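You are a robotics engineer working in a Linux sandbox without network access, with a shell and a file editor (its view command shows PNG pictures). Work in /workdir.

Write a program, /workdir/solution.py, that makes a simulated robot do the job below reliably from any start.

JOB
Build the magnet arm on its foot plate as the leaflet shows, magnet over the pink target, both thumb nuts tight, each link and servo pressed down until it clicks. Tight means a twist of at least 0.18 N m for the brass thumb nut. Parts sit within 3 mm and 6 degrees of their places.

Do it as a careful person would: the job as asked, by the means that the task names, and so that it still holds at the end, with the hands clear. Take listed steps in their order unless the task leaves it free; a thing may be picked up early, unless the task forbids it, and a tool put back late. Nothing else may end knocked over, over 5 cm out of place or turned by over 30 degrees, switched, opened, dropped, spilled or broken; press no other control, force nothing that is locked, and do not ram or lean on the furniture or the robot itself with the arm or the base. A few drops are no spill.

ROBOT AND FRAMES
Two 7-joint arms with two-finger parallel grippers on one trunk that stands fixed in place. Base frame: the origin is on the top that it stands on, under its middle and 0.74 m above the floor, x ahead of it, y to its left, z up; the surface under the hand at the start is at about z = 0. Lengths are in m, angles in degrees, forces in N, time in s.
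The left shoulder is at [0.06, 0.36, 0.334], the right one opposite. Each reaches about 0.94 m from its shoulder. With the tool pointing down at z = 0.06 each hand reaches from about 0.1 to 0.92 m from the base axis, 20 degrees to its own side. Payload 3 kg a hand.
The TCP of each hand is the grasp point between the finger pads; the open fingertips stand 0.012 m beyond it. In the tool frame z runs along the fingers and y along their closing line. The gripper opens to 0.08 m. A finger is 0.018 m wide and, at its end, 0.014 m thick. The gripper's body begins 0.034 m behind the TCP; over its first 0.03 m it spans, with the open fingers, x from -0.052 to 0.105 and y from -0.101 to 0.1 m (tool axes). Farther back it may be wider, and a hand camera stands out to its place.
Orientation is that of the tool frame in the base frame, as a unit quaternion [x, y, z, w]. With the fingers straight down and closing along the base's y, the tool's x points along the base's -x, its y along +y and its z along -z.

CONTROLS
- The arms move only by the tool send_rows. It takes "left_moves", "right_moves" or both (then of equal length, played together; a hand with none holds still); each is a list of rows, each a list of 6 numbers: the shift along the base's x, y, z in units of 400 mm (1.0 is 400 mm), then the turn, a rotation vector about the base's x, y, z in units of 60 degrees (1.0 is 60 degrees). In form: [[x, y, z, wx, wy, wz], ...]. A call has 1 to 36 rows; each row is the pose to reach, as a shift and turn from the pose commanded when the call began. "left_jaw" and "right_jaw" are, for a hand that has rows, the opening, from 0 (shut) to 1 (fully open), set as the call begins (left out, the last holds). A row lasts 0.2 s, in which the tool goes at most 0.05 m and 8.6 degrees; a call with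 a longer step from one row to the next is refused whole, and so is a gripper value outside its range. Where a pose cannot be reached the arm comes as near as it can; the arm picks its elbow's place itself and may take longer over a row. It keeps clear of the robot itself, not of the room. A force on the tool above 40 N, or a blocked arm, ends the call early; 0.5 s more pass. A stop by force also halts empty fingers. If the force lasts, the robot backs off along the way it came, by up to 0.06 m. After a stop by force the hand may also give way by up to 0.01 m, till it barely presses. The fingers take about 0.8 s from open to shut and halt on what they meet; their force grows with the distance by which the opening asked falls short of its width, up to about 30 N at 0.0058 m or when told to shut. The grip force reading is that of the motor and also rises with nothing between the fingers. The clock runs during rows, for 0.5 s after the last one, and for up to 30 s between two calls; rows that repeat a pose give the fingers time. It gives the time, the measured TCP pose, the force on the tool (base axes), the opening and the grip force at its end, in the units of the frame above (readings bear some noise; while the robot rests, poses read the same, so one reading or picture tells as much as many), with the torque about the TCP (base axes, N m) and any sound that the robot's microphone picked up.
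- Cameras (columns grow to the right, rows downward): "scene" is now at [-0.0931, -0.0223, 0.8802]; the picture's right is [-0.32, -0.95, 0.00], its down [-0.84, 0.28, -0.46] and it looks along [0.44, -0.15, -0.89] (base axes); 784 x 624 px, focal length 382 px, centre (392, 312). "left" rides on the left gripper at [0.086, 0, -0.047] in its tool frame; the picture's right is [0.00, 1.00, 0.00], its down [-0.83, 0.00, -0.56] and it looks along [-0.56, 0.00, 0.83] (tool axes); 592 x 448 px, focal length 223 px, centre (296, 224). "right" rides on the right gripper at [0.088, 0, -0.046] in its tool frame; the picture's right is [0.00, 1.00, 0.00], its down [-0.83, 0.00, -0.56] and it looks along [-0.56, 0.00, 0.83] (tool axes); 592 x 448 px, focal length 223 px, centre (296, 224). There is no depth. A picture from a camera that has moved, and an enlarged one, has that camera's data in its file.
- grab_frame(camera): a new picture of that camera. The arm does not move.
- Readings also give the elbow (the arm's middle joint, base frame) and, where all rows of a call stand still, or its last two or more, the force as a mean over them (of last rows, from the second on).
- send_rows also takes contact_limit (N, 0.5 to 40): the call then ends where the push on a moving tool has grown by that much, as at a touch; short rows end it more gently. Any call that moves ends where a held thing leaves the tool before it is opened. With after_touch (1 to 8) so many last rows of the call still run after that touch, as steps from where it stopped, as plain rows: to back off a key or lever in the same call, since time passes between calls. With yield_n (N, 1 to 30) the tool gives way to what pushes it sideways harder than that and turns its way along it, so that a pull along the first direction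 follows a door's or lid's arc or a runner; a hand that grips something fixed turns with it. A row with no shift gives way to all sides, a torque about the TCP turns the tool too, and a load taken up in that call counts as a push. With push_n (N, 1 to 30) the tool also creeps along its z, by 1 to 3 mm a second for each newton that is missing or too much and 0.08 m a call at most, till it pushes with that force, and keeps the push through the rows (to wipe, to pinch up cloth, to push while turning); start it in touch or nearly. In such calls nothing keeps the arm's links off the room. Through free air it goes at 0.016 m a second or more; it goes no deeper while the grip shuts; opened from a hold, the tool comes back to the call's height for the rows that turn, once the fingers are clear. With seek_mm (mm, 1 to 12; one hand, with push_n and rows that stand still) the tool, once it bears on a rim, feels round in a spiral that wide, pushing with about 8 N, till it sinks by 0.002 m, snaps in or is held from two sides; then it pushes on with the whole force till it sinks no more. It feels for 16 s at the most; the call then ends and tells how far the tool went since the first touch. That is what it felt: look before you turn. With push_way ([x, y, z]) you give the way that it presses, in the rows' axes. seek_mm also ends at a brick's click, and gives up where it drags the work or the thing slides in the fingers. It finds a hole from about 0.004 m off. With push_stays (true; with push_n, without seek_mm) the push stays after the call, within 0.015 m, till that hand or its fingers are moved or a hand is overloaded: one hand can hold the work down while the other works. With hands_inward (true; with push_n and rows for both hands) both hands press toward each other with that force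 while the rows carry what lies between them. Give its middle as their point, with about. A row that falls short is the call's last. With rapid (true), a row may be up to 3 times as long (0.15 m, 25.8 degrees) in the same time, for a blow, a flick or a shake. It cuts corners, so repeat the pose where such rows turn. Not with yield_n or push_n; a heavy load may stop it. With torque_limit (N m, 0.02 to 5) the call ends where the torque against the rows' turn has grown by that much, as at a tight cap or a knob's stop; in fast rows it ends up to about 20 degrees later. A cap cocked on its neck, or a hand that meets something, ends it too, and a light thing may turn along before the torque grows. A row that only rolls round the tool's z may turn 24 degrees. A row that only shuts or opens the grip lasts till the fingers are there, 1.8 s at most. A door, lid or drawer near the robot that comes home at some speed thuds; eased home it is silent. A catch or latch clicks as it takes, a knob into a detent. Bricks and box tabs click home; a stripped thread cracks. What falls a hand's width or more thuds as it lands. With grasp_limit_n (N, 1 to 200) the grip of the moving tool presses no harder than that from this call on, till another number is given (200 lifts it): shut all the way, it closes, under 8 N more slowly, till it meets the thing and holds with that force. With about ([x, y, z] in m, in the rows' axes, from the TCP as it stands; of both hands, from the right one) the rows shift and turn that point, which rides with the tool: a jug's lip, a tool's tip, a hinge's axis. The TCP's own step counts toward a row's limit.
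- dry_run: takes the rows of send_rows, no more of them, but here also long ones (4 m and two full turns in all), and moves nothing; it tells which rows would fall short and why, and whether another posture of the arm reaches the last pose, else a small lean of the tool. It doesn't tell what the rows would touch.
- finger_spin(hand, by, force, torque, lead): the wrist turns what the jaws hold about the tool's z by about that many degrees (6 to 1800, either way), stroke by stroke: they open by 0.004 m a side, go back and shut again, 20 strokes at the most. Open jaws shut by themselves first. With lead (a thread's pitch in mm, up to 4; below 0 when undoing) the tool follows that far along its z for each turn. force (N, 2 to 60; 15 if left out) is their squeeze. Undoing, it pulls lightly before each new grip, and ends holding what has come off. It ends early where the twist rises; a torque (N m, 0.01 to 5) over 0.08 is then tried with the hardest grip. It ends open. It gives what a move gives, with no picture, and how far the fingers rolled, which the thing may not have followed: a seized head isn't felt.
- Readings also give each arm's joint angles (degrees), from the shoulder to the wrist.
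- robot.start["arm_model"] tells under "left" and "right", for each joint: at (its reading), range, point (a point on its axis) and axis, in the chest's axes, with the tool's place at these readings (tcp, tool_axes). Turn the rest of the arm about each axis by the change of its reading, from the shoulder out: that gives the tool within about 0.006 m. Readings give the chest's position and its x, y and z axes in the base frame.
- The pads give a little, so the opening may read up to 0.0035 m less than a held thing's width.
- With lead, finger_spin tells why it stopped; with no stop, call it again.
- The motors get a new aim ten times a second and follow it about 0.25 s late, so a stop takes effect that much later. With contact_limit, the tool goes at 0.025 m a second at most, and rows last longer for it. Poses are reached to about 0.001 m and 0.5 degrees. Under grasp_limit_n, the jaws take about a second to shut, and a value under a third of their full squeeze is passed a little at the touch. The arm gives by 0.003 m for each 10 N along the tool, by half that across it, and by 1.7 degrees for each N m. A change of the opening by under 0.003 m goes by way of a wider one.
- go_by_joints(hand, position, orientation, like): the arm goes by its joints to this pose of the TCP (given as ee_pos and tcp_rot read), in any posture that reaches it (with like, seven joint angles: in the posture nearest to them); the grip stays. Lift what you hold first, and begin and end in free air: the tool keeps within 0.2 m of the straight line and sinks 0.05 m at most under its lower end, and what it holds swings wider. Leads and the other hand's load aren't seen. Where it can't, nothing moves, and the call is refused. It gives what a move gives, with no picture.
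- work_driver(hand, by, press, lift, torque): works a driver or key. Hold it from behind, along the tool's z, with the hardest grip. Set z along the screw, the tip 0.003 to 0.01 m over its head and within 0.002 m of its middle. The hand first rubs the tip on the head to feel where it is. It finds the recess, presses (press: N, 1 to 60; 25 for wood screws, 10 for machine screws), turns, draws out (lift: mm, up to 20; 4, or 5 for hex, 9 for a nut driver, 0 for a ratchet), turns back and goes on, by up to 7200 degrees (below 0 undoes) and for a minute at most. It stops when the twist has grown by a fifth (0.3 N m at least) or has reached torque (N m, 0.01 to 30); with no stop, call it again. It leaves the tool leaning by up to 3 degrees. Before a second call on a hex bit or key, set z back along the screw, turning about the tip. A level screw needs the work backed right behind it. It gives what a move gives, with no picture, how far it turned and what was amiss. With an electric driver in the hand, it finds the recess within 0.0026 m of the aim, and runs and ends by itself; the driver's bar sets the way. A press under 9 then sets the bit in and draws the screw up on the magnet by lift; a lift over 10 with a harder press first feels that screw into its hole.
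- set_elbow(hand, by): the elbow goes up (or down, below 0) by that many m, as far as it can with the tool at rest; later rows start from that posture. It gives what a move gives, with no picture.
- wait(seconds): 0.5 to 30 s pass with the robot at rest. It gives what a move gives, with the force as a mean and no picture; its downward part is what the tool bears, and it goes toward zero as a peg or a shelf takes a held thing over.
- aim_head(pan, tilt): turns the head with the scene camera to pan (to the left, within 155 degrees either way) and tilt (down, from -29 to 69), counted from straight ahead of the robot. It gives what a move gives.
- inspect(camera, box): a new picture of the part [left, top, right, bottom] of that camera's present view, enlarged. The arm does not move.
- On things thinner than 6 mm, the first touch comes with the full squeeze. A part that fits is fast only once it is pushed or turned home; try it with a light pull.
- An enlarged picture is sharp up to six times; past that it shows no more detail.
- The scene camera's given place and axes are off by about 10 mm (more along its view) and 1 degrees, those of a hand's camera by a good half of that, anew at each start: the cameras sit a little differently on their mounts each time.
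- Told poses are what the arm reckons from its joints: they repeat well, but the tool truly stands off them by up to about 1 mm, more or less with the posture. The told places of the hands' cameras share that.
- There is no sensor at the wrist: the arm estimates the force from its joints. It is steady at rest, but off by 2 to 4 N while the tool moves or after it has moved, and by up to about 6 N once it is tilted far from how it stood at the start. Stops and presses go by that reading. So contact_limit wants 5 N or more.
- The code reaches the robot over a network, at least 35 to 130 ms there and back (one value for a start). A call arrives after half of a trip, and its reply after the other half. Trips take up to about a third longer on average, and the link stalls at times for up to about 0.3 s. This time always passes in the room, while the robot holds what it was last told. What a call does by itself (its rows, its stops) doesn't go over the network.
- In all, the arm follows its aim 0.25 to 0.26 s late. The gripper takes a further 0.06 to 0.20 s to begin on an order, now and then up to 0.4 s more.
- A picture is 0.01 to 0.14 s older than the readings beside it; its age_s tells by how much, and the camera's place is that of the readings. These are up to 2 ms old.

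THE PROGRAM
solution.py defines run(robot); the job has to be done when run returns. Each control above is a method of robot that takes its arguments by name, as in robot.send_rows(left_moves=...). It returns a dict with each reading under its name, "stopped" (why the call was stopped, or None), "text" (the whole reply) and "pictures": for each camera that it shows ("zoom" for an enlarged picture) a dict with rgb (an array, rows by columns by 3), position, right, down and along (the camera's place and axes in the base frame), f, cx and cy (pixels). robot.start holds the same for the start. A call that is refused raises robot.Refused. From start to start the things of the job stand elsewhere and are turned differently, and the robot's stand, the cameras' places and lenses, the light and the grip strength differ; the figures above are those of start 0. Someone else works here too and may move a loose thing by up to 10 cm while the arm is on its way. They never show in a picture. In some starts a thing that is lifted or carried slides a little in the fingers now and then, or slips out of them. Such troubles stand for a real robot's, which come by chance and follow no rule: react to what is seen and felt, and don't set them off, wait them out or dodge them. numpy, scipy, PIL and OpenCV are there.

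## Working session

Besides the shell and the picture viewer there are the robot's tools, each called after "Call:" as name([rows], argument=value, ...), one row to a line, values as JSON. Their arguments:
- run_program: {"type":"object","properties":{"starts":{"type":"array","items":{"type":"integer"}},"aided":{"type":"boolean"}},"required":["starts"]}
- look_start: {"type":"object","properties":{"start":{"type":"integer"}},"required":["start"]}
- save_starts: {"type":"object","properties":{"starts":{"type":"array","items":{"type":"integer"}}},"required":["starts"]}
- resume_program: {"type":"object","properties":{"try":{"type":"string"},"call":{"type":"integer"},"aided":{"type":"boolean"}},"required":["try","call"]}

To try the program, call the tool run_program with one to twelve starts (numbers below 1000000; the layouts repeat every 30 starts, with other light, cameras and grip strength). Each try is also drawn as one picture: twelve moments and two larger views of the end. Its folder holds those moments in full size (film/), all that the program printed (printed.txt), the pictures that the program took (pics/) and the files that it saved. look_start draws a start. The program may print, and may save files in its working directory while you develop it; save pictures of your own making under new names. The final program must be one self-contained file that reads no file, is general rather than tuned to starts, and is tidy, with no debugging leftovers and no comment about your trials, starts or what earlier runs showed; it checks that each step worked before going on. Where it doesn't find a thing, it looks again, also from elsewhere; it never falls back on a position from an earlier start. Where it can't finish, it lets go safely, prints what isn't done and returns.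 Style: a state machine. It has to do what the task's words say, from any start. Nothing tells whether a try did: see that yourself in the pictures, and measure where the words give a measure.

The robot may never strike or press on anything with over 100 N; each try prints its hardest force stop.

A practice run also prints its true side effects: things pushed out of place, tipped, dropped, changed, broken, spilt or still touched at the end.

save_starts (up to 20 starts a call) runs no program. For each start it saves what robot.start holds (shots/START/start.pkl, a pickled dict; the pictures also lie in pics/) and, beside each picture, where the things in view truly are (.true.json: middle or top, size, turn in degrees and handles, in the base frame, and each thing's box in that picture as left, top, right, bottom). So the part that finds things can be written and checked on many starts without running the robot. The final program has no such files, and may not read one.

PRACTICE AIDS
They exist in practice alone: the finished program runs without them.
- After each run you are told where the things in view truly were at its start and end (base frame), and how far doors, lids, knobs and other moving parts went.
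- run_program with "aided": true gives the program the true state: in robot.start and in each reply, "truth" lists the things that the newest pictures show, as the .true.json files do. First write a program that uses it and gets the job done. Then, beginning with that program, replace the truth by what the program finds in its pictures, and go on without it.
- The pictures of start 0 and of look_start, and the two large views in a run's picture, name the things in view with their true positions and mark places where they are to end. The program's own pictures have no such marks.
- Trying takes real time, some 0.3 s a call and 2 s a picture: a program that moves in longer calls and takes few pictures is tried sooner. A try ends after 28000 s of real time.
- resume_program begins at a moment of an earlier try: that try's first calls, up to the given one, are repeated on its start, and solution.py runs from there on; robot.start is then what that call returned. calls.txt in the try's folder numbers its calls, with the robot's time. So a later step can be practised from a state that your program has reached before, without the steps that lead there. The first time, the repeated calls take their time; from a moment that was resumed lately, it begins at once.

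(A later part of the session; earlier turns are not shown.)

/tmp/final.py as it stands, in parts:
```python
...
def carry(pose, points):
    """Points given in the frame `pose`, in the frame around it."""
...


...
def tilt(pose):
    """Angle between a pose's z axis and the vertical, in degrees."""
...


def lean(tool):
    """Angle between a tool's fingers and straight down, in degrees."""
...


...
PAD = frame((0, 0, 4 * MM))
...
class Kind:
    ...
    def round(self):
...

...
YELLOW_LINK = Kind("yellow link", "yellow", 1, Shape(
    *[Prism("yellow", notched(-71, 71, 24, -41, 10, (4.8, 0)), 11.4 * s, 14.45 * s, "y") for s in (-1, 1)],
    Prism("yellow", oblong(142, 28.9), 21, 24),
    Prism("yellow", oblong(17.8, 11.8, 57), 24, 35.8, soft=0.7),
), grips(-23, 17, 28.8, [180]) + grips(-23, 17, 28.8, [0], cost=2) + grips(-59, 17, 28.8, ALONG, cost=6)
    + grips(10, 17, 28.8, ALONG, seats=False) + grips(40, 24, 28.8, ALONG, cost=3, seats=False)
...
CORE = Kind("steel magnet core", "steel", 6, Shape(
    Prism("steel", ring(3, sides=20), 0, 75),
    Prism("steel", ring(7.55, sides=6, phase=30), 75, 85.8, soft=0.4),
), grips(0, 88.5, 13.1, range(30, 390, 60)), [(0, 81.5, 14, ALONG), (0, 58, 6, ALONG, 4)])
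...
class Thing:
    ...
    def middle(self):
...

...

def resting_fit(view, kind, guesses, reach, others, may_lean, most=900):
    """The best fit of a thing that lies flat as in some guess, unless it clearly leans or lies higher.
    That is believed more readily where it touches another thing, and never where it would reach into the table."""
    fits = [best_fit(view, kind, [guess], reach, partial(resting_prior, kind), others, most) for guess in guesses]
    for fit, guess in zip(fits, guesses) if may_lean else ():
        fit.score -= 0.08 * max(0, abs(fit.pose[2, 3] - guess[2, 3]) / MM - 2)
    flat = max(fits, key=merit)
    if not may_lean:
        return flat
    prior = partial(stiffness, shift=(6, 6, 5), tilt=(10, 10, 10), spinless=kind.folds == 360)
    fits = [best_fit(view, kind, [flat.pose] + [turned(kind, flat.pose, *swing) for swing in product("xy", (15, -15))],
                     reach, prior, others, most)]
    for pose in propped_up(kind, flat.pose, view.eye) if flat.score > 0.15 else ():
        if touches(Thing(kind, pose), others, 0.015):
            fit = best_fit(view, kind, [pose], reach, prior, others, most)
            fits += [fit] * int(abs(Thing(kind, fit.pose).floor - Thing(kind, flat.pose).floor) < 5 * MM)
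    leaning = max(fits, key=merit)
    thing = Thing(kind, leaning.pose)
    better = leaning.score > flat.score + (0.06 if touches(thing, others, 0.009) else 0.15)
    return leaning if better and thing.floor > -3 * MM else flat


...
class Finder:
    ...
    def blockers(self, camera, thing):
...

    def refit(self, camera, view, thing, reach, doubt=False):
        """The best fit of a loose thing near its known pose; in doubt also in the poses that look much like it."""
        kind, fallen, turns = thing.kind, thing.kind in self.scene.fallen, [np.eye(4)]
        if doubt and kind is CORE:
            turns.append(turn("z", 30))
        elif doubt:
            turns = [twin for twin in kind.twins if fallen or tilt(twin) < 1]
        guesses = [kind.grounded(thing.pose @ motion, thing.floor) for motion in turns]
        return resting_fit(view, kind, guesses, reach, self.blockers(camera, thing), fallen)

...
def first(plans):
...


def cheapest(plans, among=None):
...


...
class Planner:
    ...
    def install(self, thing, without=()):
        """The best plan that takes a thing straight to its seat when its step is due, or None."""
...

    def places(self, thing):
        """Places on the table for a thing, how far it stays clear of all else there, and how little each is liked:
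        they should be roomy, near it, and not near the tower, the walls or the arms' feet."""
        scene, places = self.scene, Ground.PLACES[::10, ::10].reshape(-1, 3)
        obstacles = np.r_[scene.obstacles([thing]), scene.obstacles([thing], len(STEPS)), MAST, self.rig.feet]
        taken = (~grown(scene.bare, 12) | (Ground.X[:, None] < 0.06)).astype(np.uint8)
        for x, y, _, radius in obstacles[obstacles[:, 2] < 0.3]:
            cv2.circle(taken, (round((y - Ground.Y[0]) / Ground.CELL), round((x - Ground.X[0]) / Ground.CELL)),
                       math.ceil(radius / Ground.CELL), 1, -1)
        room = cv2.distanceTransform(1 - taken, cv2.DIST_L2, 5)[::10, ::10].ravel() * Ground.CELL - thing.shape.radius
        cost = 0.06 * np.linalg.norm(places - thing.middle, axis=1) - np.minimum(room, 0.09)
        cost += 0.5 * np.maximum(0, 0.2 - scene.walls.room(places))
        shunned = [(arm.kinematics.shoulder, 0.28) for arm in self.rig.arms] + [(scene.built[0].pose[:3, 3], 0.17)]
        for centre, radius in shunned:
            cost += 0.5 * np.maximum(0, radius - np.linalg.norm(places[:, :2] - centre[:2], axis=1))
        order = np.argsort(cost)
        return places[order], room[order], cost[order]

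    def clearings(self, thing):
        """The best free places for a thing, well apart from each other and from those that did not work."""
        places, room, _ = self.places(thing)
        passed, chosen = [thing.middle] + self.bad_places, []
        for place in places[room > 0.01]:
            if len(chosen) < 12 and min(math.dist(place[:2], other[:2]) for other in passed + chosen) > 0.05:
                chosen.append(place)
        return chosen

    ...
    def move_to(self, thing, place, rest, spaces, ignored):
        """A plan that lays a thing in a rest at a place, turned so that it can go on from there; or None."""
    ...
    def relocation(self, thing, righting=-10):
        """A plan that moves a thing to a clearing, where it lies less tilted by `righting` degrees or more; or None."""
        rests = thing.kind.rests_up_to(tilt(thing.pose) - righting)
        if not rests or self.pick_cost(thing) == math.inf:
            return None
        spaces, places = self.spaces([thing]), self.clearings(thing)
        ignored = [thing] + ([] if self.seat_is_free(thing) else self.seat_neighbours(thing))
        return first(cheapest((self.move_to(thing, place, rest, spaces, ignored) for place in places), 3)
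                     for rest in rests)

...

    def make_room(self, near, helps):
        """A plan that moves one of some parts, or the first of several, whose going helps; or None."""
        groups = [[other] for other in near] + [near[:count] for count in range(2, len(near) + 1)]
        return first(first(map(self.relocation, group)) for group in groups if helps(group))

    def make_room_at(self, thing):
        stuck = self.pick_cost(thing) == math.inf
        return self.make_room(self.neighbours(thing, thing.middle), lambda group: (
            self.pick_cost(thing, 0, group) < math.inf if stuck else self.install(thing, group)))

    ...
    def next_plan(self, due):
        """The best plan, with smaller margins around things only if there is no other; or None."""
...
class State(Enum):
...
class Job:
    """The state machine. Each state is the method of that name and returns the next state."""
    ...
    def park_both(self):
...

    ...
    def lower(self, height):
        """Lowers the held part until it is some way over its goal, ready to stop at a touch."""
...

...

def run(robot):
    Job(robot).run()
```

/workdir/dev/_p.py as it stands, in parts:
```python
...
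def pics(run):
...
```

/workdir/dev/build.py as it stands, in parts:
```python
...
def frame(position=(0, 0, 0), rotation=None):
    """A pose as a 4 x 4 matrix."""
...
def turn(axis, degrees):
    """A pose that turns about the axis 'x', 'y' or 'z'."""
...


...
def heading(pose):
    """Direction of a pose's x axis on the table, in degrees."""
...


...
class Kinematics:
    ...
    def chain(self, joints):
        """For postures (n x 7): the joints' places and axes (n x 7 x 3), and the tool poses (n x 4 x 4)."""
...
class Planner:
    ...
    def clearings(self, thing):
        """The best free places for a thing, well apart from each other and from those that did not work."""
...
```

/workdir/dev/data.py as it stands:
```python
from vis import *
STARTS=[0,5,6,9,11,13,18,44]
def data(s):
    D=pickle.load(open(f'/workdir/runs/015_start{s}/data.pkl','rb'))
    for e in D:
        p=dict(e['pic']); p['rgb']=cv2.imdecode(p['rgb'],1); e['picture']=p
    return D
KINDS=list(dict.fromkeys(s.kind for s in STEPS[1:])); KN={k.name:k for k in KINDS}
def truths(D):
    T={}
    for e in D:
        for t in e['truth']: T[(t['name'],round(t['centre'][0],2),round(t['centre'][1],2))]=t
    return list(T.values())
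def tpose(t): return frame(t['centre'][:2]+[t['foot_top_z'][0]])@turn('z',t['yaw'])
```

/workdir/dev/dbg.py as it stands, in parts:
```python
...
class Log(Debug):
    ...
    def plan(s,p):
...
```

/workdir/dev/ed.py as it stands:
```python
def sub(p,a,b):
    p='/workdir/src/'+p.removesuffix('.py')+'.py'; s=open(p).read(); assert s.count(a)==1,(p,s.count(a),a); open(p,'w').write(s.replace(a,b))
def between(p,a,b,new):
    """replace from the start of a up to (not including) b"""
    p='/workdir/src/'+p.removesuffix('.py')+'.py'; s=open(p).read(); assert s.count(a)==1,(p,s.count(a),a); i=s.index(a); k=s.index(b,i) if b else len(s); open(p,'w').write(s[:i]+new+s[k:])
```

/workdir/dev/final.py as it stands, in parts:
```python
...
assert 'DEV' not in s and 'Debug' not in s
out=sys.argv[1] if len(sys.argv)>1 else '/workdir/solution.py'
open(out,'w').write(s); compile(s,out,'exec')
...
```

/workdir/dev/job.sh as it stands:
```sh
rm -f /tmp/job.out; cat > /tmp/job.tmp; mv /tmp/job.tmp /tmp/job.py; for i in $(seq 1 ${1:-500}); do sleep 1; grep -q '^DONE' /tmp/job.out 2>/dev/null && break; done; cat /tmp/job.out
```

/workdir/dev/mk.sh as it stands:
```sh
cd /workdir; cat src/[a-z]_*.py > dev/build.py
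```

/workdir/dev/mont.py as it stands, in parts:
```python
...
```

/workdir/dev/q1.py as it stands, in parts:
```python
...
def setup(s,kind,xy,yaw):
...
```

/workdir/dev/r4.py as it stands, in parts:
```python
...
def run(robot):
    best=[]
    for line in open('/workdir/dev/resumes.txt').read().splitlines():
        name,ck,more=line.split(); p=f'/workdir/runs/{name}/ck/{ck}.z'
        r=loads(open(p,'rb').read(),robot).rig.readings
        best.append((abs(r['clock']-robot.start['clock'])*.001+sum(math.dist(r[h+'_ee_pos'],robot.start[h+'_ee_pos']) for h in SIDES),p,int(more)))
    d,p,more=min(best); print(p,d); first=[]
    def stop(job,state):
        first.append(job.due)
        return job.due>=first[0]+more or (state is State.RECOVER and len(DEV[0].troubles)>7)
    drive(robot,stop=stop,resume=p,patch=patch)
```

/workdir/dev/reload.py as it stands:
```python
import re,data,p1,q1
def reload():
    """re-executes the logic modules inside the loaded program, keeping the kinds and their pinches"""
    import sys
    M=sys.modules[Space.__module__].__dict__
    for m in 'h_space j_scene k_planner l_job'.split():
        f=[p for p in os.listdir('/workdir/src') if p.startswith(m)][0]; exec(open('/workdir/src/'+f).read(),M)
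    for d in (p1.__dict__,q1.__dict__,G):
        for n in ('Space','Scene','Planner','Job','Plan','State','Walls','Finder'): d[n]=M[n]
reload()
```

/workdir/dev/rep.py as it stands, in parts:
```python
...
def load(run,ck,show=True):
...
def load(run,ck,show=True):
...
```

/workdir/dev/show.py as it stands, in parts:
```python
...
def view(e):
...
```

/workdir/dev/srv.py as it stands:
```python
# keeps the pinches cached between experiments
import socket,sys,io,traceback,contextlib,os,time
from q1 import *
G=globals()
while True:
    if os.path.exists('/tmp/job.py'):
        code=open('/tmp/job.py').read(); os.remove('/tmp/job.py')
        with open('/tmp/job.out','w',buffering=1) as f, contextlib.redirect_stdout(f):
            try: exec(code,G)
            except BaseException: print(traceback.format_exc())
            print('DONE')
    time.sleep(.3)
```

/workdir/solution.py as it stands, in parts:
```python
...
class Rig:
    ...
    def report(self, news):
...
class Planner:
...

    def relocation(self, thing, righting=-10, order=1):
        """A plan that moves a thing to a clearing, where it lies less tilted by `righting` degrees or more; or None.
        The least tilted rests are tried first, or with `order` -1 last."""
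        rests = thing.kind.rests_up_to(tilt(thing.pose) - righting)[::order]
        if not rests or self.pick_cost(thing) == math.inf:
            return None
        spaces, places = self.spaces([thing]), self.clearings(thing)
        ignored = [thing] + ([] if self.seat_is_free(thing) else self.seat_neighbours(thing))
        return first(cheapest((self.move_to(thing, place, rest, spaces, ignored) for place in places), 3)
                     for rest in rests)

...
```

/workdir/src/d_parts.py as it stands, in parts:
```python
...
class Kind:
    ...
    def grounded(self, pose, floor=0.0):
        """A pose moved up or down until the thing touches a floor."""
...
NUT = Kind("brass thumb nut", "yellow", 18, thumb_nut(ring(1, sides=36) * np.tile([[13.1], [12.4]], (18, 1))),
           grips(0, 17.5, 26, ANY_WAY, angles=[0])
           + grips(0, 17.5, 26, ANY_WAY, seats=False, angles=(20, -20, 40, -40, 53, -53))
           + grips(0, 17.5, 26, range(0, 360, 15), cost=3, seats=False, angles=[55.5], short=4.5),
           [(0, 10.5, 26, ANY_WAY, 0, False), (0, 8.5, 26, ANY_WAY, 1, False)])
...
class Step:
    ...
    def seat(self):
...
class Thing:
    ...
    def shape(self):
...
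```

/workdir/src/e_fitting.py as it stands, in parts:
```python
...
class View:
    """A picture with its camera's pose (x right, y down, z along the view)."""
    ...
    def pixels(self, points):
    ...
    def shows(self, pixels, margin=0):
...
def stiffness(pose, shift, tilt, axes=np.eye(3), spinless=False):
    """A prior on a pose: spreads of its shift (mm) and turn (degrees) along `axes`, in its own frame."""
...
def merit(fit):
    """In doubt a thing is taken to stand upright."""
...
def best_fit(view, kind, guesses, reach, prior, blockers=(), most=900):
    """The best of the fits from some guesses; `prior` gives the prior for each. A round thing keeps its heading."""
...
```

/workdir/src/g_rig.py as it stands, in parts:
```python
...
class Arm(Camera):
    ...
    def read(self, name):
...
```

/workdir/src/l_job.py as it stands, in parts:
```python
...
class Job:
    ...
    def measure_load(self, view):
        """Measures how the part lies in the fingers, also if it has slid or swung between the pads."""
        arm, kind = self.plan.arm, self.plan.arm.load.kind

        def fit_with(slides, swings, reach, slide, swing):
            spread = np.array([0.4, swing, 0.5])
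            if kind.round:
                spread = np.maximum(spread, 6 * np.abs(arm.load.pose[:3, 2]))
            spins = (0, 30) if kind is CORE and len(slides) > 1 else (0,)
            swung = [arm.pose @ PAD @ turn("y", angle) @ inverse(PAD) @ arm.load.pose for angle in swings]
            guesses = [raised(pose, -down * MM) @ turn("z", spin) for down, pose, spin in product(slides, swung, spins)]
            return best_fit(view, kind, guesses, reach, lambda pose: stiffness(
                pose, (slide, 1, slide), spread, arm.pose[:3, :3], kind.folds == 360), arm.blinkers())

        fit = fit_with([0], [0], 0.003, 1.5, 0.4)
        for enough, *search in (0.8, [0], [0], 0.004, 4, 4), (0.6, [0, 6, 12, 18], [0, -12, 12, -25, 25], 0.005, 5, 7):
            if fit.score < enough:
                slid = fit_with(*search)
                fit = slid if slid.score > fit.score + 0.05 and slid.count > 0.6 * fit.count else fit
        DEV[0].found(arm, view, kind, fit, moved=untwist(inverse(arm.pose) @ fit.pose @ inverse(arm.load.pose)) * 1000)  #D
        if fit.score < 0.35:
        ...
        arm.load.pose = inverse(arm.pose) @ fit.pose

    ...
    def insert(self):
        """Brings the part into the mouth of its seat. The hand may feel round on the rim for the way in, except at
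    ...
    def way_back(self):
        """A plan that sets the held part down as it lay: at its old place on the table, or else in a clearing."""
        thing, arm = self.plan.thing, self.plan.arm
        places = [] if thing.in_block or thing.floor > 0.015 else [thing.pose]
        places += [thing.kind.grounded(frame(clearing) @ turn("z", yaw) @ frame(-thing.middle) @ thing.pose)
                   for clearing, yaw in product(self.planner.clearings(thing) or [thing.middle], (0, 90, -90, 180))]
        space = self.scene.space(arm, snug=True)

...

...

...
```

```bash
cd /workdir/dev; cat > /tmp/e.py <<'EOF'
import sys; sys.path.insert(0,'/workdir/dev')
from ed import *
sub('l_job','''        for enough, *search in (0.8, [0], [0], 0.004, 4, 4), (0.6, [0, 6, 12, 18], [0, -12, 12, -25, 25], 0.005, 5, 7):
''','''        for enough, *search in ((0.8, [0], [0], 0.004, 4, 4), (0.6, [0, 6, 12, 18], [0, -12, 12, -25, 25], 0.005, 5, 7),
                                (0.45, [0, 6], [*range(-110, -30, 12), *range(38, 111, 12)], 0.005, 5, 7)):
''')
sub('l_job','''        """A plan that sets the held part down as it lay: at its old place on the table, or else in a clearing."""
        thing, arm = self.plan.thing, self.plan.arm
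        places = [] if thing.in_block or thing.floor > 0.015 else [thing.pose]
        places += [thing.kind.grounded(frame(clearing) @ turn("z", yaw) @ frame(-thing.middle) @ thing.pose)
                   for clearing, yaw in product(self.planner.clearings(thing) or [thing.middle], (0, 90, -90, 180))]
''','''        """A plan that sets the held part down as it lay, at its old place on the table or else in a clearing.
        If it has swung too far in the fingers for that, it is set down as it hangs."""
        thing, arm = self.plan.thing, self.plan.arm
        places = [] if thing.in_block or thing.floor > 0.015 else [thing.pose]
        choices = product((thing, arm.held), self.planner.clearings(thing) or [thing.middle], (0, 90, -90, 180))
        places += [thing.kind.grounded(frame(clearing) @ turn("z", yaw) @ frame(-like.middle) @ like.pose)
                   for like, clearing, yaw in choices]
''')
EOF
python -B /tmp/e.py && sh mk.sh; sed -n 305,318p ../src/l_job.py; sh job.sh 300 <<'EOF'
exec(open('reload.py').read())
def second_nut(xy):
    j,R,th=setup(29,NUT,(.080,-.024),0); sc=j.scene
    th.pose=frame([*xy,0])
    sc.loose=[t for t in sc.loose if t.kind is not NUT or t is th]; sc.built.append(Thing(NUT,sc.seat(2)))
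    return j,R,th
for xy in ((.080,-.024),(.079,-.023),(.0815,-.0245),(.068,-.033)):
    j,R,th=second_nut(xy); print(xy); chain(j,th)
EOF
cat ../src/g_rig.py | sed -n 1,212p
```

```text
    def sight_line(self):
        """A tool pose over the goal, and its posture, from which the camera sees the seat well; another at each try."""
        plan, arm, pose = self.plan, self.plan.arm, self.tool_at_goal()
        space, above = self.scene.space(arm, snug=True), raised(pose, plan.hover)
        access = space.access(raised(pose, plan.short if plan.step else OVER_TABLE), above, arm.width)
        if not access:
            raise Trouble(f"the {arm.name} hand cannot reach the goal with this grip")
        if not plan.step:
            return above, access.joints
        side, options = unit(pose[:3, 1] * (1, 1, 0)), []
        for x, y in product((0, -25, 25, -60, 60), (0, -35, 35, -60, 60)):
            look = frame((x * np.cross(side, UP) + y * side) * MM) @ above
            joints, arrived = arm.kinematics.glide(access.joints, look)
            cost = space.awkwardness(joints)[0] / 100 + (math.hypot(x, y) / 135) ** 2
(0.08, -0.024)
   yellow link ('left', 0, 0, np.float64(8.1), False, [0.2, -0.11, 0.0]) tilt 0 -> 0 0 lean at goal 0 pad [-23.0, 0.0, 13.0] 6.7 s
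   yellow link ('left', 2, 15, np.float64(7.0), False, [0.34, 0.37, 0.0]) tilt 0 -> 0 0 lean at goal 15 pad [-23.0, 0.0, 15.0] 6.8 s
   brass thumb nut ('left', 93, 55, np.float64(26.7), False, [0.18, 0.03, 0.0]) tilt 0 -> 0 0 lean at goal 55 pad [3.0, -3.0, 20.0] 6.0 s
   brass thumb nut ('right', 0, 0, np.float64(2.9), True, [0.355, -0.013, 0.049]) tilt 0 -> 0 0 lean at goal 0 pad [0.0, -0.0, 14.0] 2.6 s
(0.079, -0.023)
   yellow link ('left', 0, 0, np.float64(8.1), False, [0.2, -0.11, 0.0]) tilt 0 -> 0 0 lean at goal 0 pad [-23.0, 0.0, 13.0] 7.0 s
   yellow link ('left', 2, 15, np.float64(7.0), False, [0.34, 0.37, 0.0]) tilt 0 -> 0 0 lean at goal 15 pad [-23.0, 0.0, 15.0] 6.3 s
   brass thumb nut ('left', 93, 55, np.float64(26.7), False, [0.18, 0.03, 0.0]) tilt 0 -> 0 0 lean at goal 55 pad [3.0, -3.0, 20.0] 6.0 s
   brass thumb nut ('right', 0, 0, np.float64(2.9), True, [0.355, -0.013, 0.049]) tilt 0 -> 0 0 lean at goal 0 pad [0.0, -0.0, 14.0] 2.3 s
(0.0815, -0.0245)
   yellow link ('left', 0, 0, np.float64(8.1), False, [0.2, -0.11, 0.0]) tilt 0 -> 0 0 lean at goal 0 pad [-23.0, 0.0, 13.0] 7.0 s
   yellow link ('left', 2, 15, np.float64(7.0), False, [0.34, 0.37, 0.0]) tilt 0 -> 0 0 lean at goal 15 pad [-23.0, 0.0, 15.0] 6.4 s
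   brass thumb nut ('left', 93, 55, np.float64(26.7), False, [0.18, 0.03, 0.0]) tilt 0 -> 0 0 lean at goal 55 pad [3.0, -3.0, 20.0] 6.0 s
   brass thumb nut ('right', 0, 0, np.float64(2.9), True, [0.355, -0.013, 0.049]) tilt 0 -> 0 0 lean at goal 0 pad [0.0, -0.0, 14.0] 2.2 s
(0.068, -0.033)
   yellow link ('left', 0, 0, np.float64(8.1), False, [0.2, -0.11, 0.0]) tilt 0 -> 0 0 lean at goal 0 pad [-23.0, 0.0, 13.0] 6.6 s
   yellow link ('left', 2, 15, np.float64(7.0), False, [0.34, 0.37, 0.0]) tilt 0 -> 0 0 lean at goal 15 pad [-23.0, 0.0, 15.0] 6.7 s
   brass thumb nut ('left', 93, 55, np.float64(26.8), False, [0.18, 0.03, 0.0]) tilt 0 -> 0 0 lean at goal 55 pad [3.0, -3.0, 20.0] 5.6 s
   brass thumb nut ('right', 0, 0, np.float64(2.9), True, [0.355, -0.013, 0.049]) tilt 0 -> 0 0 lean at goal 0 pad [0.0, -0.0, 14.0] 2.6 s
DONE
# ---------------------------------------------------------------- the robot's controls

class Trouble(Exception):
    """Something did not go as planned; the state machine looks again and decides anew."""


class Mishap(Trouble):
    """Trouble that is not the plan's fault: a thing was moved, or it slipped."""


class Refusal(Trouble):
    """The robot would not make a move, and nothing has moved."""


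class Rig:
    """The robot's calls, with its newest readings."""

    def __init__(self, robot):
        self.robot, self.readings, self.clicks, self.loosened = robot, robot.start, 0, False
        chest = frame(robot.start["chest position"], np.array(robot.start["chest axes"]).T)
        self.arms = [Arm(self, hand, chest) for hand in SIDES]
        self.head = Head(self, "scene")
        self.feet = np.concatenate([arm_foot(arm.kinematics) for arm in self.arms])

    def call(self, control, **arguments):
        try:
            reply = getattr(self.robot, control)(**arguments)
        except self.robot.Refused as refusal:
            DEV[0].call(control, arguments, None)  #D
            raise Refusal(f"{control} was refused: {refusal}") from None
        DEV[0].call(control, arguments, reply)  #D
        if "clock" in reply:
            self.readings = reply
        heard = " ".join(line for line in reply["text"].splitlines() if line.startswith("heard"))
        self.clicks += "snap" in heard or "click" in heard
        self.loosened |= "pop" in heard
        if heard:
            self.report(heard)
        return reply

    def report(self, news):
        print(f"{self.readings['clock']:5.0f} s  {news}")

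    def body(self):
        links = [arm_links(arm.kinematics, arm.joints, arm.width) for arm in self.arms]
        return np.concatenate([MAST, self.feet] + links)

    def other(self, arm):
        return next(other for other in self.arms if other is not arm)


class Camera:
    """A camera, with the correction that its told pose needs."""

    def __init__(self, rig, name):
        self.rig, self.name, self.correction, self.load = rig, name, np.eye(4), None
        self.lens = View(rig.readings["pictures"][name])

    def told(self):
        return self.lens.told

    def blinkers(self):
        """What rides along with the camera and hides things from it."""
        return []

    def look(self, points=None, margin=0.0):
        """A new picture, enlarged on some points if given."""
        if points is None:
            return View(self.rig.call("grab_frame", camera=self.name)["pictures"][self.name], self.correction)
        self.lens.pose = self.told() @ self.correction
        box = [int(round(edge)) for edge in self.lens.box_around(points, margin)]
        return View(self.rig.call("inspect", camera=self.name, box=box)["pictures"]["zoom"], self.correction)


class Head(Camera):
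    def aim(self, pan, tilt):
        self.rig.call("aim_head", pan=pan, tilt=tilt)
        self.lens = self.look()


@dataclass
class Load:
    """What a hand holds: its kind, its pose in the tool frame and its width between the pads."""
    kind: Kind
    pose: np.ndarray
    width: float


class Arm(Camera):
    """One arm with its gripper and camera. `trail` holds the postures that it came by, the latest first."""

    def __init__(self, rig, hand, chest):
        super().__init__(rig, hand)
        self.kinematics = Kinematics(rig.readings["arm_model"][hand], chest)
        self.mount = inverse(self.pose) @ self.lens.told
        self.trail = []

    def read(self, name):
        return np.array(self.rig.readings[f"{self.name}_{name}"])

    @property
    def pose(self):
        return frame(self.read("ee_pos"), Rotation.from_quat(self.read("tcp_rot")).as_matrix())

    @property
    def joints(self):
        return self.read("joint angles")

    @property
    def width(self):
        return float(self.read("grip_width"))

    @property
    def parked(self):
        return np.abs(self.joints - PARKED).max() < 12

    @property
    def held(self):
        return Thing(self.load.kind, self.pose @ self.load.pose)

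    def told(self):
        return self.pose @ self.mount

    def lens_at(self, tool):
        """The camera as it would stand at a pose of the tool."""
        self.lens.pose = tool @ self.mount @ self.correction
        return self.lens

    def blinkers(self, pose=None):
        return [Thing(Kind("fingers", "black", 2, Fingers(self.width)), self.pose if pose is None else pose)]

    def move(self, control, **arguments):
        """Runs a control that moves the arm, and tells why it was stopped, if it was."""
        if not self.trail or np.abs(self.joints - self.trail[0]).max() > 3:
            self.trail = [self.joints] + self.trail[:15]
        stopped = self.rig.call(control, **arguments)["stopped"] or ""
        if self.load and ("left the tool" in stopped or self.width < self.load.width - 4 * MM):
            kind, self.load = self.load.kind, None
            raise Mishap(f"the {kind.name} slipped out of the {self.name} hand")
        return stopped

    def moves(self, rows):
        """Rows of shifts (m) and rotation vectors (radians) in the base's axes, as the robot takes them."""
        return {f"{self.name}_moves": (np.array(rows) / np.repeat([0.4, math.pi / 3], 3)).tolist()}

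    def can_reach(self, pose):
        rows = np.linspace(0, 1, 5)[1:, None] * self.way_to(pose)
        return "fall short" not in self.rig.call("dry_run", **self.moves(rows))["text"]

    def rows(self, rows, jaw=None, **options):
        options.update(self.moves(rows))
        if jaw is not None:
            options[f"{self.name}_jaw"] = float(np.clip(jaw / 0.08, 0, 1))
        return self.move("send_rows", **options)

    def stay(self, count, **options):
        return self.rows(np.zeros((count, 6)), **options)

    def jaws(self, width):
        self.stay(1, jaw=width)

    def way_to(self, pose):
        here = self.pose
        return np.r_[pose[:3, 3] - here[:3, 3], Rotation.from_matrix(pose[:3, :3] @ here[:3, :3].T).as_rotvec()]

    def shift(self, way, speed=0.15, **options):
        """Goes straight by a shift and turn."""
        way = np.r_[way, 0, 0, 0][:6]
        count = max(1, math.ceil(np.linalg.norm(way[:3]) / (0.2 * speed)), math.ceil(np.linalg.norm(way[3:]) / 0.14))
        pieces = math.ceil(count / 36)
        shares = np.linspace(0, 1 / pieces, math.ceil(count / pieces) + 1)[1:]
        for _ in range(pieces):
            stopped = self.rows(shares[:, None] * way, **options)
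            if stopped:
                break
        return stopped

    def glide(self, pose, speed=0.15):
        """Goes straight through free air to a pose."""
        stopped = self.shift(self.way_to(pose), speed)
        distance, angle = gap(self.pose, pose)
        if stopped or distance > 0.012 or angle > 5:
            raise Trouble(f"the {self.name} hand did not get through: {stopped}")

    def trim(self, pose, point):
        """Nudges the tool until it is turned as at `pose` and a point that rides with it stands over its place."""
        for _ in range(4):
            way = np.r_[(carry(pose, point) - carry(self.pose, point)) * (1, 1, 0), 0, 0, self.way_to(pose)[5]]
            if np.linalg.norm(way[:2]) < 0.3 * MM and abs(way[5]) < 0.005:
                break
            self.shift(0.6 * way)

    def wrist_room(self):
        """How far the wrist can freely roll clockwise and anticlockwise, in degrees."""
        kinematics, wrist = self.kinematics, self.joints[6]
        room = np.array([kinematics.high[6] - wrist, wrist - kinematics.low[6]]) - 45
        return room if kinematics.axis[6] @ kinematics.tool[:3, 2] > 0 else room[::-1]

    def roll(self, degrees, per_row=23.5, sink=0.0, **options):
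        """Rolls the tool clockwise about its fingers, after a small step along them."""
        along = self.pose[:3, 2]
        angles = np.radians(np.linspace(0, degrees, 1 + math.ceil(abs(degrees) / per_row)))
        return self.rows([np.r_[sink * along, angle * along] for angle in angles[0 if sink else 1:]], **options)

    def swing(self, joints, pose):
        """Goes by the joints to a posture."""
        stopped = self.move("go_by_joints", hand=self.name, position=pose[:3, 3].tolist(), like=joints.tolist(),
                            orientation=Rotation.from_matrix(pose[:3, :3]).as_quat().tolist())
        if stopped:
            raise Trouble(f"the {self.name} arm was stopped: {stopped}")
```

```bash
cd /workdir/dev; cat > /tmp/e.py <<'EOF'
import sys; sys.path.insert(0,'/workdir/dev')
from ed import *
sub('k_planner','''    def places(self, thing):
        """Places on the table for a thing, how far it stays clear of all else there, and how little each is liked:
        they should be roomy, near it, and not near the tower, the walls or the arms' feet."""''',
'''    def places(self, thing, away_from=()):
        """Places on the table for a thing, how far it stays clear of all else there, and how little each is liked:
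        they should be roomy, near it, and not near the tower, the walls, the arms' feet or the given spots."""''')
sub('k_planner','''        for centre, radius in shunned:
''','''        for centre, radius in shunned + [(spot, 0.25) for spot in away_from]:
''')
sub('k_planner','''    def clearings(self, thing):''','''    def clearings(self, thing, away_from=()):''')
sub('k_planner','''        places, room, _ = self.places(thing)
''','''        places, room, _ = self.places(thing, away_from)
''')
sub('k_planner','''    def relocation(self, thing, righting=-10, order=1):''','''    def relocation(self, thing, righting=-10, order=1, away_from=()):''')
sub('k_planner','''self.spaces([thing]), self.clearings(thing)
''','''self.spaces([thing]), self.clearings(thing, away_from)
''')
sub('k_planner','''    def make_room(self, near, helps):''','''    def make_room(self, near, helps, *spots):''')
sub('k_planner','''        return first(first(map(self.relocation, group)) for group in groups if helps(group))''','''        return first(self.relocation(other, away_from=spots) for group in filter(helps, groups) for other in group)''')
sub('k_planner','''if stuck else self.install(thing, group)))''','''if stuck else self.install(thing, group)), thing.middle)''')
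EOF
python -B /tmp/e.py && sh mk.sh; sh job.sh 300 <<'EOF'
exec(open('reload.py').read())
for xy in ((.080,-.024),):
    j,R,th=second_nut(xy); print(xy); chain(j,th)
EOF
pkill -f srv.py; cat final.py; python -B final.py; cp ../solution.py /tmp/final_045.py
python - <<'EOF'
s=open('/workdir/solution.py').read()
s=s[:s.index('def run(robot):')]
s+='''
def steps(job, state, until=(State.CHOOSE,)):
    while True:
        try:
            state = getattr(job, state.name.lower())()
        except Exception as trouble:
            job.rig.report(f"trouble in {state.name}: {trouble!r}")
            job.trouble, job.troubled_state = trouble, state
            job.effort[job.due] += 1
            state = State.RECOVER
            if job.effort[job.due] > 12:
                raise SystemError
        if state in until:
            return


def do(job, plan):
    job.plan, job.tries, job.focus = plan, 0, plan.thing.middle
    print(plan, 'lean', round(lean(plan.thing.pose @ plan.grip.pose)), 'tilt', round(tilt(plan.thing.pose)), round(tilt(plan.goal)), 'cost', round(plan.cost), 'to', plan.goal[:3, 3].round(3), 'pad', (carry(plan.grip.pose, PAD[:3, 3]) * 1000).round())
    steps(job, State.APPROACH)


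def run(robot):
    job = Job(robot)
    scene, planner = job.scene, job.planner
    try:
        steps(job, State.SURVEY)
        for _ in range(6):
            nut = min((t for t in scene.loose if t.kind is NUT), key=lambda t: t.middle[0])
            plan = planner.next_plan([nut])
            if not plan or plan.step:
                print('nut next:', plan, nut.middle)
                break
            do(job, plan)
        def link():
            return next(t for t in scene.loose if t.kind is YELLOW_LINK)
        rests = YELLOW_LINK.rests
        on_end = next(n for n, r in enumerate(rests) if abs(r[2, 0]) > 0.9)
        scene.fallen.add(YELLOW_LINK)
        for rest in on_end, len(rests) - 1:
            thing = link()
            spaces = planner.spaces([thing])
            plan = cheapest((planner.move_to(thing, place, rest, spaces, [thing]) for place in planner.clearings(thing)), 3)
            do(job, plan)
            print('now', round(tilt(link().pose)))
        for _ in range(4):
            thing = link()
            if thing.upright:
                break
            do(job, planner.relocation(thing, 7))
            print('now', round(tilt(link().pose)))
    except BaseException as error:
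        import traceback
        traceback.print_exc(file=__import__("sys").stdout)
    job.park_both()
'''
open('/workdir/solution.py','w').write(s)
EOF
```

```text
(0.08, -0.024)
   yellow link ('left', 22, 15, np.float64(12.4), False, [0.34, 0.37, 0.0]) tilt 0 -> 0 0 lean at goal 15 pad [10.0, 0.0, 15.0] 8.4 s
   brass thumb nut ('left', 93, 55, np.float64(26.7), False, [0.18, 0.03, 0.0]) tilt 0 -> 0 0 lean at goal 55 pad [3.0, -3.0, 20.0] 5.4 s
   brass thumb nut ('right', 0, 0, np.float64(2.9), True, [0.355, -0.013, 0.049]) tilt 0 -> 0 0 lean at goal 0 pad [0.0, -0.0, 14.0] 2.1 s
DONE
import glob,re,sys
doc=open('/workdir/src/0_doc.txt').read()
parts=[]
for p in sorted(glob.glob('/workdir/src/[a-z]_*.py')):
    s=''.join(l for l in open(p) if not l.rstrip().endswith('#D'))
    parts.append(s.strip('\n'))
s=doc.strip('\n')+'\n'+'\n\n\n'.join(parts)+'\n'
assert 'DEV' not in s and 'Debug' not in s
out=sys.argv[1] if len(sys.argv)>1 else '/workdir/solution.py'
open(out,'w').write(s); compile(s,out,'exec')
L=s.splitlines(); print(len(L),'lines;',sum(len(l)>120 for l in L),'long')
2958 lines; 0 long
```

Call:
run_program(starts=[269], aided=true)

```text
start 269: the program ran to its end; ended at 212 s after 120 calls; force stops 0; side effects: none; picture: runs/045_start269/film.png
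truly, at the start (base frame, m): base servo middle [0.246, 0.024, 0.024], turned -110.0 degrees; red magnet coil middle [0.254, 0.141, 0.027], turned 170.0 degrees; steel magnet core middle [0.26, -0.356, 0.047], turned 115.0 degrees; brass thumb nut middle [0.08, -0.024, 0.008], turned 156.0 degrees; brass thumb nut middle [0.279, -0.186, 0.008], turned -43.0 degrees; grey turntable middle [0.134, 0.24, 0.011], turned 94.0 degrees; shoulder servo middle [0.289, 0.218, 0.026], turned 71.0 degrees; red link middle [0.222, -0.264, 0.055], turned -96.0 degrees; elbow servo middle [0.298, -0.281, 0.021], turned 0.0 degrees; yellow link middle [0.151, -0.097, 0.018], turned -2.0 degrees; blue magnet bracket middle [0.439, -0.241, 0.006], turned 27.0 degrees; magnet arm leaflet middle [0.605, 0.008, 0.133], turned -89.0 degrees; drilled wood block middle [0.26, -0.356, 0.025], turned -65.0 degrees
truly, at the end (base frame, m): base servo middle [0.246, 0.024, 0.024], turned -110.0 degrees; red magnet coil middle [0.254, 0.141, 0.027], turned 170.0 degrees; steel magnet core middle [0.26, -0.356, 0.047], turned 115.0 degrees; brass thumb nut middle [0.16, -0.112, 0.008], turned -145.0 degrees; brass thumb nut middle [0.279, -0.186, 0.008], turned -43.0 degrees; grey turntable middle [0.134, 0.24, 0.011], turned 94.0 degrees; shoulder servo middle [0.289, 0.218, 0.026], turned 71.0 degrees; red link middle [0.222, -0.264, 0.055], turned -96.0 degrees; elbow servo middle [0.298, -0.281, 0.021], turned 0.0 degrees; yellow link middle [0.36, 0.329, 0.018], turned -2.0 degrees; blue magnet bracket middle [0.439, -0.241, 0.006], turned 27.0 degrees
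the left hand moves the yellow link from (0.151, -0.097) lean 15 tilt 0 0 cost 6 to [0.36 0.33 0.  ] pad [10.  0. 15.]
the left hand moves the brass thumb nut from (0.080, -0.023) lean 55 tilt 1 0 cost 34 to [ 0.16 -0.11  0.  ] pad [ 3. -3. 20.]
nut next: the left hand seats the brass thumb nut from (0.160, -0.110) [ 0.15985918 -0.11037321  0.00828968]
the right hand moves the yellow link from (0.360, 0.330) lean 30 tilt 0 90 cost 24 to [ 0.422 -0.409  0.071] pad [10.  0. 16.]
now 0
Traceback (most recent call last):
  File "solution.py", line 3000, in run
    do(job, plan)
    ~~^^^^^^^^^^^
  File "solution.py", line 2974, in do
    job.plan, job.tries, job.focus = plan, 0, plan.thing.middle
                                              ^^^^^^^^^^
AttributeError: 'NoneType' object has no attribute 'thing'
```

```bash
cd /workdir; cp /tmp/final_045.py solution.py
```

```text
(no output)
```

```bash
cd /workdir/dev; export OMP_NUM_THREADS=1 OPENBLAS_NUM_THREADS=1; python -B _p.py 045_start269 55 120 6 0.5; cp /tmp/m.png /tmp/m45.png; tail -25 ../runs/045_start269/calls.txt | tr '\n' ';'
```

```text
57 [0.5044, 0.2074, 0.4273]; 58 [0.5044, 0.2074, 0.4273]; 64 [0.506, -0.2461, 0.4275]; 71 [0.1146, -0.0937, 0.1738]; 72 [0.1146, -0.0937, 0.1738]; 75 [0.1013, -0.092, 0.1269]; 83 [0.2989, 0.3353, 0.1264]; 89 [0.2995, 0.3321, 0.1391]; 95 [0.1298, -0.0722, 0.17]; 96 [0.1297, -0.0722, 0.1699]; 99 [0.0999, -0.0433, 0.142]; 105 [0.1566, -0.1096, 0.1602]; 111 [0.1578, -0.1118, 0.1698]; 117 [0.2704, 0.3337, 0.0992]; 118 [0.2705, 0.3336, 0.0996]; 
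55:85.4g 56:86.3s 57:86.4F 58:86.8i 59:89.6g 60:91.9g 61:94.4g 62:96.7g 63:97.6s 64:97.7F 65:114.5g 66:116.9g 67:118.2s 68:120.0g 69:121.8g 70:123.3g 71:123.6F 72:124.0i 73:124.5d 74:125.7s 75:125.9i 76:126.9s 77:128.9s 78:129.9s 79:131.2s 80:132.6s 81:135.6g 82:137.4s 83:137.5i 84:138.4s 85:140.2s 86:141.8s 87:142.8s 88:144.3s 89:144.4i 90:153.7s 91:155.0s 92:156.8g 93:158.3g 94:159.4s 95:159.5F 96:159.9i 97:160.6d 98:161.8s 99:162.0i 100:163.1s 101:165.1s 102:166.3s 103:167.5s 104:169.7g 105:169.8i 106:170.8s 107:172.5s 108:174.1s 109:175.6s 110:177.1s 111:177.3i 112:195.8g 113:197.8g 114:199.1s 115:201.2g 116:203.1g 117:203.3F 118:204.2i 119:209.4g 120:212.1g
96 159.9 s inspect;97 160.6 s dry_run;98 161.8 s send_rows;99 162.0 s inspect;100 163.1 s send_rows;101 165.1 s send_rows;102 166.3 s send_rows;103 167.5 s send_rows;104 169.7 s go_by_joints;105 169.8 s inspect;106 170.8 s send_rows;107 172.5 s send_rows;108 174.1 s send_rows;109 175.6 s send_rows;110 177.1 s send_rows;111 177.3 s inspect;112 195.8 s go_by_joints;113 197.8 s go_by_joints;114 199.1 s send_rows;115 201.2 s go_by_joints;116 203.1 s go_by_joints;117 203.3 s grab_frame;118 204.2 s inspect;119 209.4 s go_by_joints;120 212.1 s go_by_joints;
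```

View /tmp/m45.png

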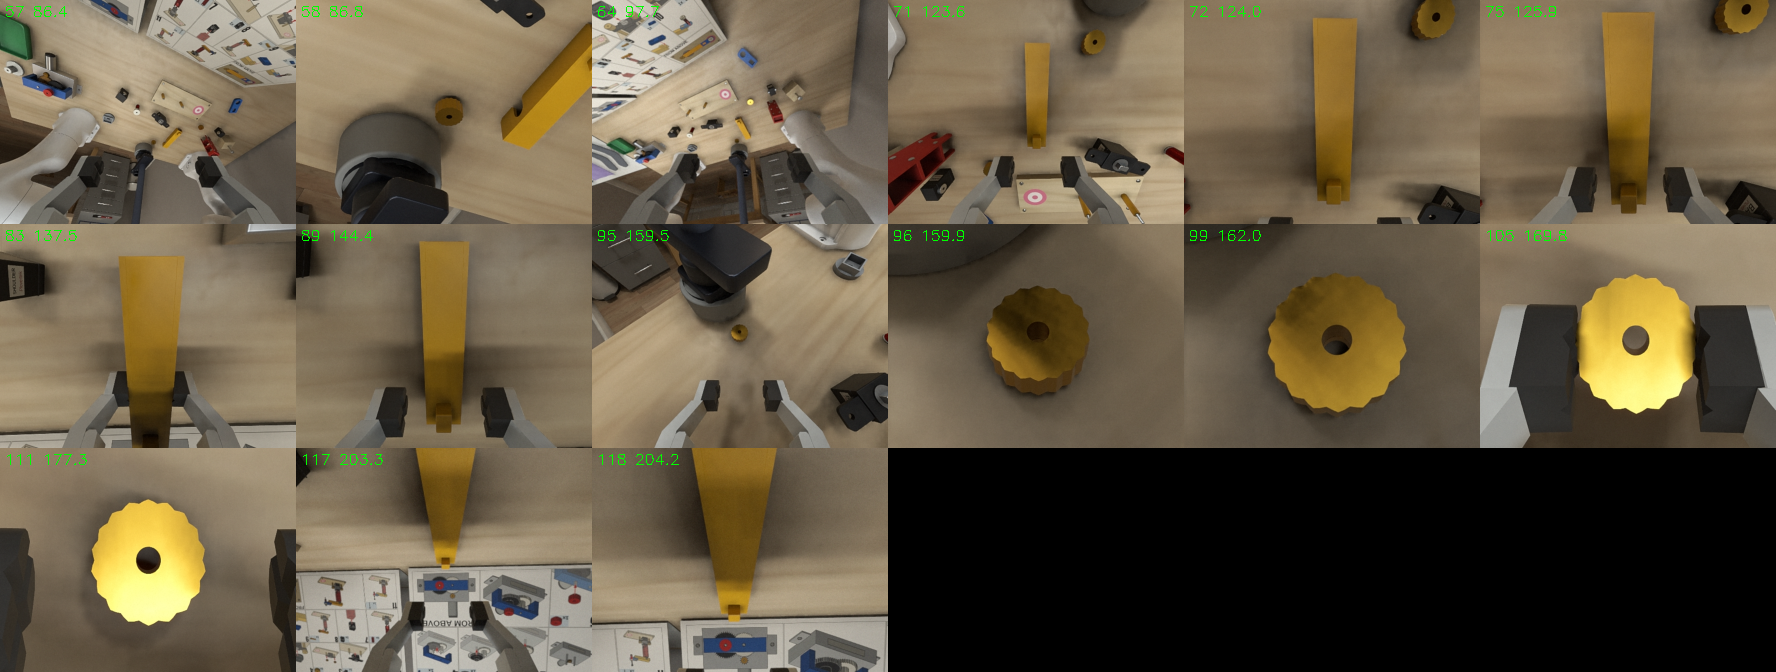

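```bash
cd /workdir/dev; export OMP_NUM_THREADS=1 OPENBLAS_NUM_THREADS=1; sed -n 1,178p ../src/e_fitting.py | grep -n "def merit" -A8; grep -n "def best_fit" -A28 ../src/e_fitting.py; cat > /tmp/t1.py <<'EOF'
import sys; sys.path.insert(0,'/workdir/dev')
from data import *
from _p import pics
import json
def view_of(run,call):
    P,_=pics(run); f=[f for c,f in P if int(c[0])==call][0]
    d=json.load(open(f[:-3]+'json')); d['rgb']=cv2.imread(f)[:,:,::-1].copy(); return View(d)
if __name__=='__main__':
  for call in (118,89,72):
    v=view_of('045_start269',call)
    pose=frame([.36,.329,0])@turn('z',-2) if call>80 else frame([.151,-.097,0])@turn('z',-2)
    k=YELLOW_LINK
    print(call,'shown',v.shows(v.pixels(carry(pose,k.shape.cloud))).mean())
    for tw in k.twins:
        g=k.grounded(pose@tw)
        f=best_fit(v,k,[g],0.008,lambda p:stiffness(p,(8,8,5),(1,1,8)),[])
        print('  ',round(tilt(g)),round(heading(g)),round(f.score,2),f.count,round(merit(f),3))
EOF
python -B /tmp/t1.py
```

```text
159:def merit(fit):
160-    """In doubt a thing is taken to stand upright."""
161-    return fit.score + 0.03 * (tilt(fit.pose) < 8)
162-
163-
164-def best_fit(view, kind, guesses, reach, prior, blockers=(), most=900):
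165-    """The best of the fits from some guesses; `prior` gives the prior for each. A round thing keeps its heading."""
166-    if kind is NUT and view.scale(guesses[0][:3, 3]) < 4000:
167-        kind = PLAIN_NUT
164:def best_fit(view, kind, guesses, reach, prior, blockers=(), most=900):
165-    """The best of the fits from some guesses; `prior` gives the prior for each. A round thing keeps its heading."""
166-    if kind is NUT and view.scale(guesses[0][:3, 3]) < 4000:
167-        kind = PLAIN_NUT
168-    fits = []
169-    for guess in guesses:
170-        for phase in (0, 7, -7) if kind is NUT else (0,):
171-            start = guess @ turn("z", phase)
172-            fits.append(fit_pose(view, kind.shape, start, reach, prior(start), blockers, most))
173-            if kind.folds >= 12:
174-                fits[-1].spin = heading(inverse(guess) @ fits[-1].pose)
175-                fits[-1].pose = fits[-1].pose @ turn("z", -fits[-1].spin)
176-    return max(fits, key=merit)
177-
178-
118 shown 0.8984375
   0 -2 0.65 1091 0.685
   90 -2 0.53 792 0.528
   90 -2 0.16 802 0.164
   0 178 0.73 976 0.762
   90 178 0.18 709 0.175
   90 178 0.59 755 0.585
   180 -2 0.34 967 0.344
   180 178 0.3 1119 0.301
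89 shown 1.0
   0 -2 0.87 1026 0.896
   90 -2 0.55 905 0.545
   90 -2 0.53 907 0.528
   0 178 0.83 994 0.856
   90 178 0.5 871 0.501
   90 178 0.51 873 0.514
   180 -2 0.35 1130 0.352
   180 178 0.38 1082 0.385
72 shown 1.0
   0 -2 0.87 1027 0.902
   90 -2 0.48 998 0.479
   90 -2 0.42 998 0.421
   0 178 0.79 1045 0.824
   90 178 0.47 880 0.469
   90 178 0.58 827 0.585
   180 -2 0.34 1168 0.343
   180 178 0.19 1100 0.189
```

```bash
cd /workdir/dev; export OMP_NUM_THREADS=1 OPENBLAS_NUM_THREADS=1; cat > /tmp/e.py <<'EOF'
import sys; sys.path.insert(0,'/workdir/dev')
from ed import *
sub('j_scene','''def resting_fit(view, kind, guesses, reach, others, may_lean, most=900):''','''def resting_fit(view, kind, guesses, reach, others, may_lean, most=900, trust=0.0):''')
sub('j_scene','''    That is believed more readily where it touches another thing, and never where it would reach into the table."""''',
'''    That is believed more readily where it touches another thing, and never where it would reach into the table.
    The first guess has a lead of `trust` over the others."""''')
sub('j_scene','''    flat = max(fits, key=merit)
''','''    flat = max(fits, key=lambda fit: merit(fit) + trust * (fit is fits[0]))
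''')
sub('j_scene','''in doubt also in the poses that look much like it."""''','''in doubt also in the poses that look much like it.
        A picture that cuts the thing off counts for less against the known pose."""''')
sub('j_scene','''        return resting_fit(view, kind, guesses, reach, self.blockers(camera, thing), fallen)''',
'''        cut_off = kind is not CORE and not view.shows(view.pixels(thing.corners)).all()
        return resting_fit(view, kind, guesses, reach, self.blockers(camera, thing), fallen, trust=0.12 * cut_off)''')
EOF
python -B /tmp/e.py && sh mk.sh; python -B final.py; cp ../solution.py /tmp/final_046.py
python - <<'EOF'
s=open('/workdir/solution.py').read()
s=s[:s.index('def run(robot):')]
t=open('/workdir/runs/045_start269/solution.py').read()
s+=t[t.index('def steps(job'):t.index('def run(robot):')]
s+='''
def run(robot):
    job = Job(robot)
    scene, planner = job.scene, job.planner
    try:
        steps(job, State.SURVEY)
        def link():
            return next(t for t in scene.loose if t.kind is YELLOW_LINK)
        rests = YELLOW_LINK.rests
        on_end = next(n for n, r in enumerate(rests) if abs(r[2, 0]) > 0.9)
        scene.fallen.add(YELLOW_LINK)
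        for rest in on_end, len(rests) - 1:
            for _ in range(2):
                thing = link()
                if abs(tilt(thing.pose) - tilt(rests[rest])) < 10:
                    break
                spaces = planner.spaces([thing])
                plan = cheapest((planner.move_to(thing, place, rest, spaces, [thing]) for place in planner.clearings(thing)), 3)
                if plan:
                    do(job, plan)
                print('now', round(tilt(link().pose)), round(heading(link().pose)), link().middle.round(3))
        for _ in range(3):
            thing = link()
            if thing.upright:
                break
            do(job, planner.relocation(thing, 7))
            print('now', round(tilt(link().pose)), round(heading(link().pose)), link().middle.round(3))
    except BaseException as error:
        import traceback
        traceback.print_exc(file=__import__("sys").stdout)
    job.park_both()
'''
open('/workdir/solution.py','w').write(s)
EOF
```

```text
2961 lines; 0 long
```

Call:
run_program(starts=[270], aided=true)

```text
start 270: the program ran to its end; ended at 105 s after 68 calls; force stops 0; side effects: none; picture: runs/046_start270/film.png
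truly, at the start (base frame, m): base servo middle [0.303, -0.005, 0.024], turned -155.0 degrees; red magnet coil middle [0.402, 0.169, 0.027], turned -78.0 degrees; steel magnet core middle [0.319, -0.598, 0.047], turned 117.0 degrees; brass thumb nut middle [0.458, -0.259, 0.008], turned -107.0 degrees; brass thumb nut middle [0.2, 0.061, 0.008], turned -145.0 degrees; grey turntable middle [0.439, -0.006, 0.011], turned -75.0 degrees; shoulder servo middle [0.2, -0.079, 0.026], turned 124.0 degrees; red link middle [0.429, -0.339, 0.055], turned -128.0 degrees; yellow link middle [0.238, -0.32, 0.018], turned -70.0 degrees; blue magnet bracket middle [0.355, -0.458, 0.006], turned -76.0 degrees; magnet arm leaflet middle [0.596, -0.276, 0.133], turned -89.0 degrees; drilled wood block middle [0.319, -0.598, 0.025], turned -63.0 degrees; gear drive leaflet middle [0.593, 0.25, 0.133], turned -90.0 degrees
truly, at the end (base frame, m): base servo middle [0.303, -0.005, 0.024], turned -155.0 degrees; red magnet coil middle [0.402, 0.169, 0.027], turned -78.0 degrees; steel magnet core middle [0.319, -0.598, 0.047], turned 117.0 degrees; brass thumb nut middle [0.458, -0.259, 0.008], turned -107.0 degrees; brass thumb nut middle [0.2, 0.061, 0.008], turned -145.0 degrees; grey turntable middle [0.439, -0.006, 0.011], turned -75.0 degrees; shoulder servo middle [0.2, -0.079, 0.026], turned 124.0 degrees; red link middle [0.429, -0.339, 0.055], turned -128.0 degrees; elbow servo middle [0.203, -0.52, 0.021], turned 157.0 degrees; yellow link middle [0.238, -0.32, 0.018], turned -70.0 degrees; blue magnet bracket middle [0.355, -0.458, 0.006], turned -76.0 degrees
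now 0 -70 [ 0.237 -0.32   0.018]
now 0 -70 [ 0.237 -0.32   0.018]
now 0 -70 [ 0.237 -0.32   0.018]
now 0 -70 [ 0.237 -0.32   0.018]
```

```bash
cd /workdir; cp /tmp/final_046.py solution.py; cd dev; export OMP_NUM_THREADS=1 OPENBLAS_NUM_THREADS=1; python -B _p.py 046_start270 62 220 6 0.5; cp /tmp/m.png /tmp/m46.png
```

```text
62 [0.505, 0.0055, 0.4276]; 63 [0.5051, 0.0055, 0.4276]; 66 [0.5047, -0.4459, 0.4282]; 
62:91.3F 63:91.8i 64:95.3g 65:96.0s 66:96.1F 67:102.0g 68:104.7g
```

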